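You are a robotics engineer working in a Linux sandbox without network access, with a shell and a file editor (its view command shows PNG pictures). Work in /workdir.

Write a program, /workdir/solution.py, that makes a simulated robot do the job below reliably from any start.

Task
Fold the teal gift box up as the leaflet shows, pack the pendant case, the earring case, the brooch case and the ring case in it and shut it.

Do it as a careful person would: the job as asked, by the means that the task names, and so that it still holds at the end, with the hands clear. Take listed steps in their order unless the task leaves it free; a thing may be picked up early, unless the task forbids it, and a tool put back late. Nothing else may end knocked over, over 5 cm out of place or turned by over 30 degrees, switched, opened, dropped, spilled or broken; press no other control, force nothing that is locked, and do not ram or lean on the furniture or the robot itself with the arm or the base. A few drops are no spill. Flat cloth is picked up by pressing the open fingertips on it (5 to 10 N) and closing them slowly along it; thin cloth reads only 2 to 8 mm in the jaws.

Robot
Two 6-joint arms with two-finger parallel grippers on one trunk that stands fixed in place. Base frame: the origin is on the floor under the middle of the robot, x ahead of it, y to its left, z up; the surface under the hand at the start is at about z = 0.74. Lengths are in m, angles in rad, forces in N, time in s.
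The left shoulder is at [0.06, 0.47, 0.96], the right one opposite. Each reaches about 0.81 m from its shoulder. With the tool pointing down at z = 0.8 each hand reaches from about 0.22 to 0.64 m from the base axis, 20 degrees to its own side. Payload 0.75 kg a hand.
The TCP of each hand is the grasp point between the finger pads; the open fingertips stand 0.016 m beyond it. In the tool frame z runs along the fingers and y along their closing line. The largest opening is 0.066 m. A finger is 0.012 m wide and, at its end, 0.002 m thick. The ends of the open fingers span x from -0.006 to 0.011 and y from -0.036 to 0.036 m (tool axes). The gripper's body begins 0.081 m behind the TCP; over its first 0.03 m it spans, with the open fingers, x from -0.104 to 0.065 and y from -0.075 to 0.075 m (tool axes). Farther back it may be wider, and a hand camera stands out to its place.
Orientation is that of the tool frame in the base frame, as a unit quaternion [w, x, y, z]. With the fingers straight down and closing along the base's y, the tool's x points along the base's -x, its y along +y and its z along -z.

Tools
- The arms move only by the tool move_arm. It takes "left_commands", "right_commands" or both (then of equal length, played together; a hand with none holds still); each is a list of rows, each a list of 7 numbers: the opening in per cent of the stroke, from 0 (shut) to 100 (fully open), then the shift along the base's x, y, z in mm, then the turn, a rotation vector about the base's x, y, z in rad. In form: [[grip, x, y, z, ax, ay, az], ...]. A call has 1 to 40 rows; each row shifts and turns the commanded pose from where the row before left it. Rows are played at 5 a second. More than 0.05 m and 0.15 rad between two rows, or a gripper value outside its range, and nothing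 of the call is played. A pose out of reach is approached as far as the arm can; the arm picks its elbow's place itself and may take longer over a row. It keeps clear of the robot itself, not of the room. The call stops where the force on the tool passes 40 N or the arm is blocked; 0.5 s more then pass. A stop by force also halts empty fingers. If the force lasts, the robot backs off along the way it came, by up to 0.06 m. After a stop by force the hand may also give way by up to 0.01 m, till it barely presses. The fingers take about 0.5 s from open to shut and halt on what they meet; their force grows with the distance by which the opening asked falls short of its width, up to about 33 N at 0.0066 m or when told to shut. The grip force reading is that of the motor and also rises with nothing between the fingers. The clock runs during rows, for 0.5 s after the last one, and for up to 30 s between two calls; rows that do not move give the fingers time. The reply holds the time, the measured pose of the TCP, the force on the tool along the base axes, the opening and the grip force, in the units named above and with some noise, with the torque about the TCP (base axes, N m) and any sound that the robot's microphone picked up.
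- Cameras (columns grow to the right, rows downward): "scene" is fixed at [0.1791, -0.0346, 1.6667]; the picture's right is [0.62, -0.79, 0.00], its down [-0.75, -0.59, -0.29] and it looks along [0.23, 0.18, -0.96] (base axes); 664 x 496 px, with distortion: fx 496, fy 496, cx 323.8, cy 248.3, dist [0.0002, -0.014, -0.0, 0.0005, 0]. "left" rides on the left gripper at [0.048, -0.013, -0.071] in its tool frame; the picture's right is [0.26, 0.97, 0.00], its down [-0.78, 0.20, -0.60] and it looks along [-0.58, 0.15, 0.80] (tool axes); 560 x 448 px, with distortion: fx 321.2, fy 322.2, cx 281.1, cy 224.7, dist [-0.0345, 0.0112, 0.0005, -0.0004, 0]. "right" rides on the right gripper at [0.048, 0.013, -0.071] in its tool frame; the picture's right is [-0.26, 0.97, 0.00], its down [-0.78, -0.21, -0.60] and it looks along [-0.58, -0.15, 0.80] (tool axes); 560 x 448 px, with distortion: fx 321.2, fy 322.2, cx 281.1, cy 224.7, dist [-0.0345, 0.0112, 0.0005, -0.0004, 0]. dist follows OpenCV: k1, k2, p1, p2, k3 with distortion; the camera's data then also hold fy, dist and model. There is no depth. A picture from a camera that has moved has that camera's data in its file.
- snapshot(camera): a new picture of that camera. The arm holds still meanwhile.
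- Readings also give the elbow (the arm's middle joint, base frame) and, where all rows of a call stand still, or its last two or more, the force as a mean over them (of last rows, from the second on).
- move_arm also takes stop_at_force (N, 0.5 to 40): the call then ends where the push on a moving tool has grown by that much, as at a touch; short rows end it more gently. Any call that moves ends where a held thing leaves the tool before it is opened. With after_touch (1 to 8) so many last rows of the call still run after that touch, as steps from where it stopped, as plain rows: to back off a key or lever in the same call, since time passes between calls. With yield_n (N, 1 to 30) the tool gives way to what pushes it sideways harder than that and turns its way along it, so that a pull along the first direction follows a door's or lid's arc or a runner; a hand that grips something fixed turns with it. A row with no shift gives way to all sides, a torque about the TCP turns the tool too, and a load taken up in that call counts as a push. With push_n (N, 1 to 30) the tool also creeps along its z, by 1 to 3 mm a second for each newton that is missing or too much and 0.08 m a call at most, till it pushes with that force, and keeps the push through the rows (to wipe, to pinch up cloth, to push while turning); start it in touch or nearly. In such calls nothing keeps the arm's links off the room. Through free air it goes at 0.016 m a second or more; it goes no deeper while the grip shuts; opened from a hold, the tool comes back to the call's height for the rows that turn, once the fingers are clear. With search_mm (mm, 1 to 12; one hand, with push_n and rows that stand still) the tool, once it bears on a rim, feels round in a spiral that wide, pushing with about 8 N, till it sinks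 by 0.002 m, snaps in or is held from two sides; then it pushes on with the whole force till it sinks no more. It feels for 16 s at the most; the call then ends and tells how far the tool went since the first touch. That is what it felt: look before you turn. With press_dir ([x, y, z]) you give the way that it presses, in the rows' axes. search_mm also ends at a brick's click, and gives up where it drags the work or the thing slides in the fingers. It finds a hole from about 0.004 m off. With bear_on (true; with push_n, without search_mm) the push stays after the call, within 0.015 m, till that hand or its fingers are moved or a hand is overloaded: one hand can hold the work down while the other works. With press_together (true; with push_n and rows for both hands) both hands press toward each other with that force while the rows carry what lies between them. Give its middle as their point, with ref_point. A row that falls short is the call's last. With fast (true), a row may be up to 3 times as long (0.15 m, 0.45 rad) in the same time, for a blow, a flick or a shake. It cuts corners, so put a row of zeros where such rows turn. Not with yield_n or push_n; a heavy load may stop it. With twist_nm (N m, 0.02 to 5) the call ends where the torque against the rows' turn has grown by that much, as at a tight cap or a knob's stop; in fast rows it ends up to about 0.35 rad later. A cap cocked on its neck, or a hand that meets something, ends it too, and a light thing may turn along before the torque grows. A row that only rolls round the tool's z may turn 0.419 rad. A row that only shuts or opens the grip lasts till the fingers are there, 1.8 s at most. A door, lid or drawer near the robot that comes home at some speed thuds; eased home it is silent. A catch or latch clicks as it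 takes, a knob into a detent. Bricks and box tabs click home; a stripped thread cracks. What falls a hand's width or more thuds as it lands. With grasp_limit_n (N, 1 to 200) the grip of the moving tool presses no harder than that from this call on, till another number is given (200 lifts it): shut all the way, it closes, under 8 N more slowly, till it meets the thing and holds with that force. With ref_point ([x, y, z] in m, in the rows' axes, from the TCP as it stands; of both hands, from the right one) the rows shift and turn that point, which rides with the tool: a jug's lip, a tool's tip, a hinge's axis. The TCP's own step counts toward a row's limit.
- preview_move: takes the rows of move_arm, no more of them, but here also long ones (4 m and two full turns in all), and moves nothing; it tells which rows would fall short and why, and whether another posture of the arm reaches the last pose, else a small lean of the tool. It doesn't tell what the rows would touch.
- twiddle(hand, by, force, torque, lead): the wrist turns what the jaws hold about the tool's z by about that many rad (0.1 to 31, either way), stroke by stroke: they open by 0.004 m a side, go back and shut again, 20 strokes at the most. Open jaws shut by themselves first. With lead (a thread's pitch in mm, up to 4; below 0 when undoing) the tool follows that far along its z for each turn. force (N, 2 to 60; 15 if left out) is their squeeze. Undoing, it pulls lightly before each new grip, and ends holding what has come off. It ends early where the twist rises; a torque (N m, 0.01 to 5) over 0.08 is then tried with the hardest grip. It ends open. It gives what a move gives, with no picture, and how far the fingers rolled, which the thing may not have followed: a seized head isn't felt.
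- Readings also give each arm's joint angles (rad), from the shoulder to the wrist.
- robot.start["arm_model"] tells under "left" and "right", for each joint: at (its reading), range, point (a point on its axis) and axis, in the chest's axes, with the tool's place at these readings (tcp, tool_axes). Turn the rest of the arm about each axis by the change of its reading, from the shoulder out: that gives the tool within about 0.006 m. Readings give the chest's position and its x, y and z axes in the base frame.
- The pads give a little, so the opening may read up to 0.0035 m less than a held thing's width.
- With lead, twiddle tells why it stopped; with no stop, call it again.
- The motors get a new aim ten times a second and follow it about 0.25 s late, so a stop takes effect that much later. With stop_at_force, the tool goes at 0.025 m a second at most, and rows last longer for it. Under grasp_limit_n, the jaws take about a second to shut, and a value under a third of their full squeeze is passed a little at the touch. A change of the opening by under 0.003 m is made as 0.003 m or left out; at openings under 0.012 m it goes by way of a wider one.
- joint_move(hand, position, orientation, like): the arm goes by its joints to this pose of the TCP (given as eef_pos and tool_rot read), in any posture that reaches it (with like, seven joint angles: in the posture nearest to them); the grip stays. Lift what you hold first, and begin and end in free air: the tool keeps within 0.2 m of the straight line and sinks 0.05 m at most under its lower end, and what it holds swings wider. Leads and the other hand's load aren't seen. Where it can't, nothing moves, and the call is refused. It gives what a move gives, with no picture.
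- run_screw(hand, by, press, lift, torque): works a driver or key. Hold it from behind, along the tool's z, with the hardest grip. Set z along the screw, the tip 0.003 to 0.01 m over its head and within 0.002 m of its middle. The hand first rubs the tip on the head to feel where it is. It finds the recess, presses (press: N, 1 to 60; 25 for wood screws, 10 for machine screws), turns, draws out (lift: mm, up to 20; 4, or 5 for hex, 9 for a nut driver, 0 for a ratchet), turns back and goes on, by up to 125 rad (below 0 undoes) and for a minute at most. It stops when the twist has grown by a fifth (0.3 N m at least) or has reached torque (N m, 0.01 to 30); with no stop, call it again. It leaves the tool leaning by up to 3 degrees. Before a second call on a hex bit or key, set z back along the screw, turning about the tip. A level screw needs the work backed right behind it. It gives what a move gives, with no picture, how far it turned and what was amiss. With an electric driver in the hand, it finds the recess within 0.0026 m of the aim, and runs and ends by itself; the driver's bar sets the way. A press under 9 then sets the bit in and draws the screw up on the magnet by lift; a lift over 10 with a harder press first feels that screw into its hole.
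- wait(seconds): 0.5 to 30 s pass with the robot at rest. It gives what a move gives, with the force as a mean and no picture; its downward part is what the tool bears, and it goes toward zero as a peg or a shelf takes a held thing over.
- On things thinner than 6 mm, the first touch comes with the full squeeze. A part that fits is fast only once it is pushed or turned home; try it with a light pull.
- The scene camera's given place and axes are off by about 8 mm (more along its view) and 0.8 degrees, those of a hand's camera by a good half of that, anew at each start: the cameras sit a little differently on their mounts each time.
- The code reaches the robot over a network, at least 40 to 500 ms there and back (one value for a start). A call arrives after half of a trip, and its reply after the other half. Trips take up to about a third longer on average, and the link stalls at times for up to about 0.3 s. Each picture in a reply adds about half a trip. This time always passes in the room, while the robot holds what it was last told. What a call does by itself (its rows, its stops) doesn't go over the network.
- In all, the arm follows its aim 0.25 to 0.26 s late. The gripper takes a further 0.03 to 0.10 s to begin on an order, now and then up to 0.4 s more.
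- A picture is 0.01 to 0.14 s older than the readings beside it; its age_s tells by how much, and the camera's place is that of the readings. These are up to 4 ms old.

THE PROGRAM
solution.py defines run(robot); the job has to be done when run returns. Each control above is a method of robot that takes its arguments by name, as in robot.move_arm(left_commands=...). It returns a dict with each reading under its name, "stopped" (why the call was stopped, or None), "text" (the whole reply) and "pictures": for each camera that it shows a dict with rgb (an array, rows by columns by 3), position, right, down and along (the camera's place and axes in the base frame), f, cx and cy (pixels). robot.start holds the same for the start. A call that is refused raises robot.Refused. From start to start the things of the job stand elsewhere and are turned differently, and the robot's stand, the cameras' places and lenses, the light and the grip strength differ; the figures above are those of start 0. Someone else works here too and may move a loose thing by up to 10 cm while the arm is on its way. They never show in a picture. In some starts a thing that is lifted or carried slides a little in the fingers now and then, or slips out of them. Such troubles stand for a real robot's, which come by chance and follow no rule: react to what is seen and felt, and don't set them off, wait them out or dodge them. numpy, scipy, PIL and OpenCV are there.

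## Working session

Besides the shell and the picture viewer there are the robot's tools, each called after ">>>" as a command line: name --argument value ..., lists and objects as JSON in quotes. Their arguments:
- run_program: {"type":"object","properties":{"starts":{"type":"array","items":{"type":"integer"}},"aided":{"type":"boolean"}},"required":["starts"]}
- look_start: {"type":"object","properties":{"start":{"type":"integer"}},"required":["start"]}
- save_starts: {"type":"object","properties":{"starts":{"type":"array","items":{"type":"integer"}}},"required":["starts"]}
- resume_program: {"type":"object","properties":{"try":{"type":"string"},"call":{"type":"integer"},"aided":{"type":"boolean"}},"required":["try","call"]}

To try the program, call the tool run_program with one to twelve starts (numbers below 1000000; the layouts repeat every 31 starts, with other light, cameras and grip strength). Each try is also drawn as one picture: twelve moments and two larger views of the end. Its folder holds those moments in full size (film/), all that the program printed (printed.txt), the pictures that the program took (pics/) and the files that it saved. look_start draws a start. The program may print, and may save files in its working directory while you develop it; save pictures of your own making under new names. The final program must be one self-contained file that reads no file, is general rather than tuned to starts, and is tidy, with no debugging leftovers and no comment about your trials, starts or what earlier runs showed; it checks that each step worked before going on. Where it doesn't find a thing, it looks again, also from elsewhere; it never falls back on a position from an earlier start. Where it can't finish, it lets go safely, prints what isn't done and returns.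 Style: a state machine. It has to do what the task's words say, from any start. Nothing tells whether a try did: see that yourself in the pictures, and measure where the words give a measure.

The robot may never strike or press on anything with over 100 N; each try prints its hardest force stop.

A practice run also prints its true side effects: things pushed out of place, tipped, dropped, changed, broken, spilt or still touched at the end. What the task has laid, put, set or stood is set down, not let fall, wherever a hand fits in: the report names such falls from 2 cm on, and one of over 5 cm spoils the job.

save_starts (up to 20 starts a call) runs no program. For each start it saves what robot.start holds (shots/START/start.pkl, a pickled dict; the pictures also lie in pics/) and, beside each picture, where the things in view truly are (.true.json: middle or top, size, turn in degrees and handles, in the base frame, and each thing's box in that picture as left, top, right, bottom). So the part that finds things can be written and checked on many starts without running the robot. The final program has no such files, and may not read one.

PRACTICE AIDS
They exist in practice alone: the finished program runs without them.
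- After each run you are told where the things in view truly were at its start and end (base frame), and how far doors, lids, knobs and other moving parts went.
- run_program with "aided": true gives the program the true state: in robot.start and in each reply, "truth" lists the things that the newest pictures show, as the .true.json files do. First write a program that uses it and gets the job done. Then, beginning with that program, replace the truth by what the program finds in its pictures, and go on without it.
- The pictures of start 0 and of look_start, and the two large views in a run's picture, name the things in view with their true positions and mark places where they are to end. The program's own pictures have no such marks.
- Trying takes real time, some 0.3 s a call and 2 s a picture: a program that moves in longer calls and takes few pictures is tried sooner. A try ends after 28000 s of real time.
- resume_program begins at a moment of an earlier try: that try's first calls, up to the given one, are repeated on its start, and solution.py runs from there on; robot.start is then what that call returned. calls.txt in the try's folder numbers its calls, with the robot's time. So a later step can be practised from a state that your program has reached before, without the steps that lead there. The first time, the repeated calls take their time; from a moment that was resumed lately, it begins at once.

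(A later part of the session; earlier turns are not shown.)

```bash
cd /workdir; W=200 ./L 370 402 '077_start19'; W=200 ./L 369 390 '077_start16'; grep -h -A1 "^   !" runs/077_*/log.txt | grep "^   !" | grep -v "force on the tool\|click\|thud" | cut -c1-330 | head -30
```

```text
370 look l ok 247/265 0.95 B 358 211 y-89.1 in 19 fr 40 ['in 24(19,15) fr 36(33,0)'] | y-89 t0 fr 42 top 18 in 1 Ls 81 Rs 69 LF 85 RF 86 OFF [('top', 8, '18'), ('in', 19, '1')]
370 PLAN 1s crease the inner wall left 0.11 [0.0, 0.0, -1.0] [([107, 53, 40], [-0.049, 0.698, 0.0, -1.0])] 
372 look r ok 154/161 0.96 B 358 209 y-89.0 | y-89 t0 fr 42? top 18? in 1 Ls 81 Rs 69 LF 85 RF 86 OFF [('in', 19, '1')]
378 f [40, 8, 19] r [94 50 30] miss [-2.2 1.4 2.6] F [ 8 -7 1] w 29.0 | y-89 t0 fr 42 top 18? in 1? Ls 81 Rs 69 LF 85 RF 86
379 grip 18 r [94 53 30] miss [-3. 3.9 2.3] F [ 5 -3 2] w 2.1 | T 360 226 752 y-88 t4 fr 42? top 18? in 1 Ls 81 Rs 54 LF 85 RF 86
380 f [40, 8, 19] r [95 52 24] miss [-1.7 3.3 -3.2] F [ 4 -1 11] w 2.2 | T 359 226 743 y-88 t1 fr 42? top 18? in 1 Ls 81 Rs 49 LF 85 RF 86
381 bear 15.0 r [95 52 23] miss [-1.3 3.3 -4.3] F [ 0 3 16] w 2.4 | T 359 226 743 y-88 t1 fr 42? top 18? in 1 Ls 81 Rs 47 LF 85 RF 86
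383 look l FAIL 66/133 0.95 B 358 209 y-89.0 | T 359 226 743 y-88 t1 fr 42 top 18 in 1 Ls 81? Rs 45 LF 85 RF 86 OFF [('Rs', 69, '45'), ('top', 8, '18'), ('in', 19, '1')]
384 look s ok 26/27 1.00 B 355 214 y-87.7 | T 359 226 743 y-88 t1 fr 42 top 18 in 1 Ls 81? Rs 44 LF 85 RF 86 OFF [('Rs', 69, '44'), ('top', 8, '18'), ('in', 19, '1')]
385 f [40, 8, 19] l [ -3 -107 43] miss [-3.1 -1.1 0.4] F [-3 -1 3] w 26.0 | T 359 227 743 y-88 t1 fr 42 top 18 in 1 Ls 81 Rs 44 LF 85 RF 86
386 grip 200.0 l [ -3 -106 43] miss [-2.6 -0.4 0.3] F [-3 -3 4] w 1.8 | y-88 t0 fr 37 top 23 in 7 Ls 81 Rs 42 LF 85 RF 86
387 f [30, 15, 82] l [ 1 -94 37] miss [0.7 5.3 2. ] F [-3 1 5] w 2.0 | y-87 t0 fr 28 top 82 in 14 Ls 81 Rs 38 LF 85 RF 86
389 f [38, 14, 38] l [ -1 -102 45] miss [-0.6 0.3 2.6] F [ 5 5 -3] w 1.8 | y-87 t1 fr 35 top 51 in 3 Ls 81 Rs 37 LF 85 RF 86
390 grip 200 l [ 0 -103 45] miss [-0.3 -0.2 2.5] F [ 2 2 -3] w 25.8 | y-87 t0 fr 35 top 47 in 1 Ls 81 Rs 37 LF 85 RF 86
393 grip 200 r [100 52 23] miss [-3.6 2.8 -4.3] F [-1 0 -1] w 28.6 | y-88 t0 fr 35 top 47 in 1 Ls 81? Rs 59 LF 85 RF 86
396 look l ok 165/187 0.97 B 356 227 y-88.3 in 35 fr 40 ['in 36(7,0) fr 36(37,0)', 'in 36(5,0) fr 36(33,0)'] | y-88 t0 fr 35 top 47 in 1 Ls 81 Rs 59 LF 85 RF 86 OFF [('top', 10, '47'), ('in', 35, '1')
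399 look r ok 231/254 0.95 B 356 227 y-88.4 in 35 fr 39 ['in 36(1,0) fr 36(19,0)'] | y-88 t0 fr 35 top 47 in 1 Ls 81 Rs 59 LF 85 RF 86 OFF [('top', 11, '47'), ('in', 35, '1')]
402 look l ok 223/261 0.94 B 356 226 y-88.4 in 30 fr 37 ['in 33(17,0) fr 39(38,0)'] | y-88 t0 fr 35 top 47 in 1 Ls 81 Rs 59 LF 85 RF 86 OFF [('top', 21, '47'), ('in', 30, '1')]
402 PLAN 6s fold the inner wall down right -0.02 [-0.03, 0.559, -0.524, -1.0] [([-92, 4, 41], [0.0, 0.0, 0.0, 1.0]), ([-72, -59, 62], [0.785, -1.833, 3.142])] 3 [385.8 181.2 -78.4]
END 617 {'fold the right side up': 3, 'lift the inner': 2, 'crease the inner wall': 2, 'fold the inner wall down': 5} ['the box has moved', 'the box is not to be seen', 'no hand finds a way to fold th
369 look l ok 101/111 0.99 B 386 269 y-164.9 | y-165 t0 fr 41 top 15 in 1 Ls 82 Rs 49 LF 86 RF 84 OFF [('top', 8, '15'), ('in', 12, '1')]
369 PLAN 1s crease the inner wall left 0.23 [0.0, 0.0, 1.0] [([63, 100, 16], [0.75, 1.047, 1.571])] 
372 look r ok 141/160 0.97 B 387 271 y-164.9 | y-165 t0 fr 41? top 15 in 1 Ls 82? Rs 49 LF 86? RF 84 OFF [('top', 7, '15'), ('in', 13, '1')]
375 f [40, 8, 12] r [59 88 3] miss [-1.9 -1.1 -1.1] F [ 1 1 10] w 0.0 | y-165 t0 fr 41? top 15 in 1 Ls 82? Rs 49 LF 86? RF 84
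377 bear 15.0 r [59 88 3] miss [-2.1 -1.2 -1.3] F [ 3 2 15] w 0.0 | y-165 t0 fr 41? top 15 in 1 Ls 82? Rs 49 LF 86? RF 84
379 look l ok 87/93 0.98 B 386 271 y-164.9 | y-165 t0 fr 41 top 15 in 1 Ls 82? Rs 49 LF 86 RF 84 OFF [('top', 6, '15'), ('in', 13, '1')]
380 f [41, 6, 13] l [ -2 -107 42] miss [-1.6 -0.2 -0.5] F [0 0 2] w 25.8 | y-165 t0 fr 41 top 15 in 1 Ls 82? Rs 49 LF 86 RF 84
381 grip 200.0 l [ -1 -107 40] miss [-1.2 0.2 -1.8] F [2 1 2] w 2.0 | y-165 t0 fr 37 top 18 in 4 Ls 82? Rs 49 LF 86 RF 84
382 f [30, 15, 82] l [ 1 -95 33] miss [ 0.8 4.1 -2. ] F [4 0 4] w 2.0 | y-164 t0 fr 23 top 83 in 18 Ls 82? Rs 49 LF 86 RF 84
384 f [38, 14, 38] l [ -3 -99 44] miss [-2.7 2.9 1.1] F [-2 4 -4] w 2.0 | y-165 t1 fr 34 top 47 in 8 Ls 82? Rs 49 LF 86 RF 84
385 grip 200 l [ -4 -100 44] miss [-4.3 2.7 1.8] F [-4 1 -2] w 25.8 | y-165 t0 fr 34 top 47 in 7 Ls 82? Rs 49 LF 86 RF 84
390 look l ok 163/165 0.99 B 386 270 y-165.0 in 36 fr 38 ['in 36(26,0) fr 39(25,0)'] | y-165 t0 fr 34 top 47 in 7 Ls 82 Rs 49 LF 86 RF 84 OFF [('top', 18, '47'), ('in', 36, '7')]
390 PLAN 6s fold the inner wall down right -0.02 [-0.03, 0.559, -0.262, 1.0] [([-93, 10, 41], [0.0, 0.0, 0.384, 1.0]), ([-77, -53, 56], [0.96, -2.618, 4.712])] 11 [370.9 105.2 -95. ]
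END 1010 {'fold the right back ear in': 4, 'crease the inner wall': 3, 'fold the inner wall down': 2, 'lift the left wing': 2, 'fold the left wing up': 3, 'fold the flap up': 2, 'pack the pendant case
   ! 273 move_arm ["left hand out of reach, approached as far as the arm can: row 4 (row 4: the arm would meet the robot's body; short by 0.004 m and 0.0 rad)"]
   ! 307 move_arm ["left hand out of reach, approached as far as the arm can: row 16 (row 16: the arm would meet the robot's body; short by 0.011 m and 0.0 rad)"]
   ! 235 move_arm stopped in row 21 (left hand): the held thing left the tool; the comma
   ! 489 move_arm stopped in row 3 (right hand): the held thing left the tool; the comma
   ! 390 move_arm stopped in row 32 (left hand): the held thing left the tool; the comma
   ! 405 move_arm stopped in row 2 (right hand): the held thing left the tool; the comma
   ! 330 move_arm ["right hand out of reach, approached as far as the arm can: row 21 (row 21: the arm would meet the robot's body; short by 0.006 m and 0.0 rad)"]
```

```bash
cd /workdir && wc -l src/*.py && cat src/a_geom.py
```

```text
   348 src/a_geom.py
   454 src/b_vision.py
   275 src/c_motion.py
   315 src/d_plan.py
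   248 src/e_strokes.py
   256 src/f_acts.py
   426 src/g_steps.py
   153 src/h_job.py
  2475 total
import re
from collections import Counter, defaultdict, namedtuple
from functools import partial
from itertools import combinations, product

import cv2
import numpy as np
from scipy.ndimage import binary_dilation, map_coordinates
from scipy.spatial import ConvexHull, cKDTree
from scipy.spatial.distance import cdist
from scipy.spatial.transform import Rotation

MM = 0.001
DEG = np.pi / 180
TABLE_Z = 0.74
EX, EY, EZ = np.eye(3)
DOWN = np.diag([-1.0, 1.0, -1.0])          # fingers straight down, closing along y


# ---------------------------------------------------------------- rigid frames

def unit(v):
    v = np.asarray(v, float)
    return v / np.linalg.norm(v, axis=-1, keepdims=True)


def radial(angle):
    return np.array([np.cos(angle), np.sin(angle), 0.0])


def turn(rotvec):
    return cv2.Rodrigues(np.asarray(rotvec, float))[0]


def rotvec_of(rot):
    return Rotation.from_matrix(rot).as_rotvec()


def frame(rot=None, pos=(0, 0, 0)):
    out = np.eye(4)
    if rot is not None:
        out[:3, :3] = rot
    out[:3, 3] = pos
    return out


def inverse(pose):
    return frame(pose[:3, :3].T, -pose[:3, :3].T @ pose[:3, 3])


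def carry(pose, points):
    return np.asarray(points, float) @ pose[:3, :3].T + pose[:3, 3]


def placed(place):
    """The frame of a thing on the table at (x, y, yaw), or of each of many."""
    place = np.asarray(place, float)
    out = np.zeros(place.shape[:-1] + (4, 4)) + frame(pos=(0, 0, TABLE_Z))
    out[..., :2, 3] = place[..., :2]
    out[..., 0, 0] = out[..., 1, 1] = np.cos(place[..., 2])
    out[..., 1, 0], out[..., 0, 1] = np.sin(place[..., 2]), -np.sin(place[..., 2])
    return out


def place_of(pose):
    return np.array([*pose[:2, 3], np.arctan2(pose[1, 0], pose[0, 0])])


def spread_over(frames, points):
    """Points of one frame, for each of many places of that frame."""
    return points @ np.swapaxes(frames[:, :3, :3], 1, 2) + frames[:, None, :3, 3]


def swing(point, rotvec):
    """The motion that turns about an axis through a point."""
    rot = turn(rotvec)
    return frame(rot, point - rot @ point)


def shifted(pose, shift):
    return frame(pose[:3, :3], pose[:3, 3] + shift)


def between(a, b, share):
    rot = turn(share * rotvec_of(b[:3, :3] @ a[:3, :3].T)) @ a[:3, :3]
    return frame(rot, a[:3, 3] + share * (b[:3, 3] - a[:3, 3]))


def gap(a, b):
    """Distance and angle from one pose to another."""
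    return np.linalg.norm(b[:3, 3] - a[:3, 3]), np.linalg.norm(rotvec_of(b[:3, :3] @ a[:3, :3].T))


def wrap(angle):
    return (angle + np.pi) % (2 * np.pi) - np.pi


# ---------------------------------------------------------------- the arms

class Chain:
    """Kinematics of one arm, with the small errors that set it apart from its readings.

    The errors are: six joint offsets, a shift of the shoulder, two link lengths and two sags.
    """

    ERRORS = np.array([0.03] * 6 + [0.003] * 3 + [0.001] * 2 + [0.0005] * 2)
    UPPER = np.array([0.05955, 0.0, 0.3])
    FORE, HAND, REACH = 0.3, 0.1998, 0.597
    EASY = np.array([-3.054, -1.815, 0.4, -3.054, 0.15, -3.054])
    HIGH = np.array([3.054, 1.221, 3.106, 3.054, 2.199, 3.054])

    def __init__(self, side):
        self.sign = -1 if side == "left" else 1
        self.shoulder = np.array([0.06, -0.47 * self.sign, 0.96])

    def links(self, q, errors=None):
        """The tool's pose, the joints' axes and a point on each of them."""
        shoulder, upper, fore, s = self.shoulder, self.UPPER, self.FORE, self.sign
        if errors is not None:
            q = q + errors[:6]
            q[1:3] += errors[11:13] * self.weight_torques(q)
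            shoulder, upper, fore = shoulder + errors[6:9], upper + errors[9] * EZ, fore + errors[10]
        waist = turn(s * q[0] * EZ)
        elbow = shoulder + waist @ turn(q[1] * EY) @ upper
        arm = waist @ turn((q[1] + q[2]) * EY)
        wrist = elbow + fore * arm[:, 2]
        rolled = arm @ turn(s * q[3] * EZ)
        tool = rolled @ turn(q[4] * EY) @ turn(s * q[5] * EZ)
        axes = np.array([s * EZ, waist[:, 1], waist[:, 1], s * arm[:, 2], rolled[:, 1], s * tool[:, 2]])
        points = np.array([shoulder, shoulder, elbow, wrist, wrist, wrist])
        return frame(tool, wrist + self.HAND * tool[:, 2]), axes, points

    def pose(self, q, errors=None):
        return self.links(q, errors)[0]

    def weight_torques(self, q):
        """Roughly what the arm's own weight puts on shoulder and elbow, in N m."""
        upper = 0.05955 * np.cos(q[1]) + 0.3 * np.sin(q[1])
        slope = q[1] + q[2]
        hand = np.sin(slope) * np.cos(q[4]) + np.cos(slope) * np.sin(q[4]) * np.cos(q[3])
        elbow = 3.6 * np.sin(slope) + 0.58 * hand
        return np.array([21.2 * upper + elbow, elbow])

    def joints(self, pose, errors=None):
        """The joint readings at which the tool has this pose (or each of many); NaN where it is out of reach."""
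        q, aim = self._solve(pose), pose
        for _ in range(3 if errors is not None else 0):
            if np.isfinite(q).all():
                aim = aim @ inverse(self.pose(q, errors)) @ pose
                q = self._solve(aim)
        return q

    def _solve(self, pose):
        x, y, z = np.moveaxis(pose[..., :3, 3] - self.HAND * pose[..., :3, 2] - self.shoulder, -1, 0)
        upper, crank = np.linalg.norm(self.UPPER), np.arctan2(self.UPPER[0], self.UPPER[2])
        cos_bend = (x * x + y * y + z * z - upper ** 2 - self.FORE ** 2) / (2 * upper * self.FORE)
        bend, heading = np.arccos(np.where(abs(cos_bend) <= 1, cos_bend, np.nan)), np.arctan2(y, x)
        lean = np.arctan2(np.hypot(x, y), z) - np.arctan2(self.FORE * np.sin(bend), upper + self.FORE * cos_bend)
        cos, sin = (f(np.stack([heading, lean + bend]))[..., None] for f in (np.cos, np.sin))
        out = cos[0] * pose[..., 0, :3] + sin[0] * pose[..., 1, :3]
        across = cos[0] * pose[..., 1, :3] - sin[0] * pose[..., 0, :3]
        under, along = cos[1] * out - sin[1] * pose[..., 2, :3], sin[1] * out + cos[1] * pose[..., 2, :3]
        s = self.sign
        return np.stack([s * heading, lean - crank, bend + crank, s * np.arctan2(across[..., 2], under[..., 2]),
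                         np.arccos(np.clip(along[..., 2], -1, 1)), s * np.arctan2(along[..., 1], -along[..., 0])], -1)

    def room(self, q):
        """How far a posture (or each of many) is from the joint limits, a stretched elbow and a straight wrist."""
        return np.nan_to_num(np.minimum(q - self.EASY, self.HIGH - q).min(axis=-1), nan=-1.0)

    def allows(self, path, margin=0.03):
        """Whether the arm can pass through these postures, if only just."""
        return np.all((path > self.EASY - (0, 0, 0.13, 0, 0.13, 0) + margin) & (path < self.HIGH - margin))


STROKE = 0.066
TIP = np.array([4.0, 0.0, 16.0]) * MM      # the middle of the shut fingertips in the tool frame


def finger_hull(side, opening):
    """Corners of one finger in the tool frame; side is +1 or -1 along the closing line."""
    rings = [(16, -1, 9, 0, 2), (-36, -22, 21, 5, 23), (-58, -29, 32, 7, 26), (-75, -22, 24, 7, 26)]
    return np.array([(x * MM, side * (opening / 2 + y * MM), z * MM)
                     for z, x0, x1, y0, y1 in rings for x in (x0, x1) for y in (y0, y1)])


def block(x0, x1, y0, y1, z0, z1):
    return np.array([(x, y, z) for x in (x0, x1) for y in (y0, y1) for z in (z0, z1)]) * MM


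PALM = [block(-35, 32, -76, 76, -110, -74), block(-32, 32, -30, 30, -200, -110),
        block(-106, -30, -24, 24, -135, -80), block(30, 66, -26, 26, -100, -62)]
PLATFORM = block(-100, 182, -600, 600, 700, 824)


# ---------------------------------------------------------------- the box
# Box frame: origin under the middle of the floor, x to the right side, y to the lid, z up.

CARD = 3.0 * MM


class Panel:
    """A flat piece of the blank: its hinge and its convex parts, as they lie before folding.

    A part is a list of corners in mm, anticlockwise. A third entry marks an edge that is not a cut.
    """

    def __init__(self, parent, pivot, axis, *parts, holes=()):
        self.parent = parent
        self.pivot = np.array([pivot[0] * MM, pivot[1] * MM, CARD / 2])
        self.axis = np.array([axis[0], axis[1], 0.0])
        self.parts, self.holes = parts, holes


def mirrored(part):
    marks = [corner[2:] for corner in part]
    return [(-part[i][0], part[i][1], *marks[i - 1]) for i in reversed(range(len(part)))]


def blank_panels():
    slot = [(29, -62.2), (65.6, -62.2), (65.6, -57.5), (29, -57.5)]
    tab = [(32, -155.8), (63, -155.8), (64.5, -152.9, 1), (30.5, -152.9)]
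    panels = {
        "floor": Panel(None, (0, 0), (0, 0), [(-86.4, -66.6, 1), (86.4, -66.6, 1), (86.4, 66.6, 1), (-86.4, 66.6, 1)],
                       holes=(slot, mirrored(slot))),
        "front": Panel("floor", (0, -66.6), (-1, 0),
                       [(-86.8, -106.7, 1), (86.8, -106.7), (86.8, -66.6, 1), (-86.8, -66.6)]),
        "top": Panel("front", (0, -106.7), (-1, 0),
                     [(-85, -113.5, 1), (85, -113.5), (85, -106.7, 1), (-85, -106.7)]),
        "inner": Panel("top", (0, -113.5), (-1, 0),
                       [(-80.6, -152.9), (80.6, -152.9), (83.7, -113.5, 1), (-83.7, -113.5)], tab, mirrored(tab)),
        "back": Panel("floor", (0, 66.6), (1, 0), [(-86.6, 66.6, 1), (86.6, 66.6), (86.6, 106.8, 1), (-86.6, 106.8)]),
        "lid": Panel("back", (0, 106.8), (1, 0),
                     [(-81.8, 106.8, 1), (81.8, 106.8, 1), (81.8, 230.1, 1), (-81.8, 230.1, 1)]),
        "flap": Panel("lid", (0, 230.1), (1, 0), [(-77.3, 230.1, 1), (77.3, 230.1), (65.9, 261.6), (-65.9, 261.6)]),
    }
    side = [(86.4, -66), (126.5, -66), (126.5, 63.2), (86.4, 63.2, 1)]
    front_ear = [(89.5, -116.6), (114.4, -116.6), (124.5, -96.6), (124.5, -63.2, 1), (89.5, -63.2)]
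    back_ear = [(89.5, 63.2, 1), (124.5, 63.2), (124.5, 89.8), (114.6, 109.5), (89.5, 109.5)]
    wing = [(81.8, 111), (88, 112.3), (95, 116.5), (102, 124.5), (108.3, 135), (114, 147), (114, 210.6),
            (81.8, 223.2, 1)]
    for name, s, copy in (("right", 1, list), ("left", -1, mirrored)):
        panels[name + " side"] = Panel("floor", (s * 86.4, 0), (0, -s), copy(side))
        panels[name + " front ear"] = Panel(name + " side", (0, -63.2), (-1, 0), copy(front_ear))
        panels[name + " back ear"] = Panel(name + " side", (0, 63.2), (1, 0), copy(back_ear))
        panels[name + " wing"] = Panel("lid", (s * 81.8, 179), (0, -s), copy(wing))
    return panels


PANELS = blank_panels()
CREASES = [name for name in PANELS if name != "floor"]
LATCHED = {"front": 89.3, "top": 84, "inner": 96, "left side": 88.8, "right side": 88.8, "left front ear": 89.5,
           "right front ear": 89.5}        # the angles that the tabs hold, in degrees


def panel_frames(floor, angles):
    """For each panel, the motion from the flat blank to where it is now."""
    frames = {"floor": floor}
    for name in CREASES:
        panel = PANELS[name]
        frames[name] = frames[panel.parent] @ swing(panel.pivot, panel.axis * angles.get(name, 0.0))
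    return frames


def hinged_on(name):
    """The creases between the floor and this panel."""
    return [] if name == "floor" else hinged_on(PANELS[name].parent) + [name]


def borne_by(creases):
    """The panels that move with any of these creases."""
    return [name for name in CREASES if set(creases) & set(hinged_on(name))]


def with_top(angles):
    """These angles and that of the wall top, which is too narrow to see and goes with the inner wall's."""
    if "inner" not in angles:
        return angles
    return {**angles, "top": np.interp(angles["inner"] / DEG, (0, 30, 65, 98), (0, 15, 20, 81)) * DEG}


class Solid:
    """A convex slab of the blank as half-spaces, with points along its edges."""

    def __init__(self, panel, part, hole=False):
        self.panel = panel
        self.corners = np.array([corner[:2] for corner in part]) * MM
        ahead = np.roll(self.corners, -1, axis=0) - self.corners
        out = unit(np.c_[ahead[:, 1], -ahead[:, 0], np.zeros(len(part))])
        self.normals = np.r_[[EZ, -EZ], out]
        self.offsets = np.r_[CARD + hole * 1e-4, 0.0, (out[:, :2] * self.corners).sum(axis=1)]
        self.teal = np.array([not hole] * 2 + [len(corner) > 2 for corner in part])
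        self.vertices = np.array([(*corner, z) for z in (0, CARD) for corner in self.corners])
        points, tangents = [], []
        for start, step in zip(self.corners, ahead):
            length = np.linalg.norm(step)
            count = int((length - 3 * MM) / (4 * MM))
            for share in 0.5 + (np.arange(count) - (count - 1) / 2) * 4 * MM / length:
                for z in (CARD,) if hole else (0.0, CARD):
                    points.append((*(start + share * step), z))
                    tangents.append((*(step / length), 0.0))
        self.points, self.tangents = np.reshape(points, (-1, 3)), np.reshape(tangents, (-1, 3))
        spans = zip(self.corners.min(axis=0), self.corners.max(axis=0))
        grid = np.array([(*spot, 0) for spot in product(*(np.arange(low, high, 9 * MM)[1:] for low, high in spans))])
        grid = grid.reshape(-1, 3)
        within = grid[(grid @ self.normals.T <= self.offsets).all(axis=1)]
        self.cloud = np.r_[within, self.points[::4], self.vertices[:len(part)]] + CARD / 2 * EZ


SOLIDS = ([Solid(name, part) for name, panel in PANELS.items() for part in panel.parts]
          + [Solid("floor", part, hole=True) for part in PANELS["floor"].holes])
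OUTLINE_ENDS = np.cumsum([len(solid.corners) for solid in SOLIDS])[:-1]


def cast(frames, origin, rays, solids=SOLIDS):
    """For each ray: the depth of the first hit on the blank, and whether that spot is teal."""
    depth, teal = np.full(len(rays), np.inf), np.zeros(len(rays), bool)
    for solid in solids:
        pose = frames[solid.panel]
        normals = solid.normals @ pose[:3, :3].T
        slope = rays @ normals.T
        reach = (solid.offsets + normals @ (pose[:3, 3] - origin)) / np.where(abs(slope) < 1e-9, 1e-9, slope)
        entry = np.where(slope <= -1e-9, reach, -np.inf)
        first = entry.max(axis=1)
        hit = (first < np.where(slope > -1e-9, reach, np.inf).min(axis=1)) & (first > 0) & (first < depth)
        depth[hit], teal[hit] = first[hit], solid.teal[entry[hit].argmax(axis=1)]
    return depth, teal


# ---------------------------------------------------------------- the cases
# A case's frame: origin under its middle, x along its length.

CASES = {"pendant case": np.array([27, 20]) * MM, "earring case": np.array([23, 18]) * MM,
         "brooch case": np.array([25, 18]) * MM, "ring case": np.array([18, 18]) * MM}       # half sizes
CASE_FOOT, CASE_TOP = 3.5 * MM, 20.5 * MM  # over the table, on the tray as on the floor of the box
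INSIDE = np.array([75, 50]) * MM           # half the space that the shut lid's wings and flap leave free
INSIDE_MIDDLE = np.array([0, 1.6]) * MM


def case_points(name, pose):
    """Points all over the top and the foot of a case that has this frame."""
    shares = np.linspace(-1, 1, 9)
    return carry(pose, [(*(CASES[name] * (x, y)), z) for x, y, z in product(shares, shares, (CASE_FOOT, CASE_TOP))])


def lies_inside(name, pose):
    """Whether a case with this frame in the box frame is within the box's free space."""
    return (abs(case_points(name, pose)[:, :2] - INSIDE_MIDDLE) < INSIDE).all()
```

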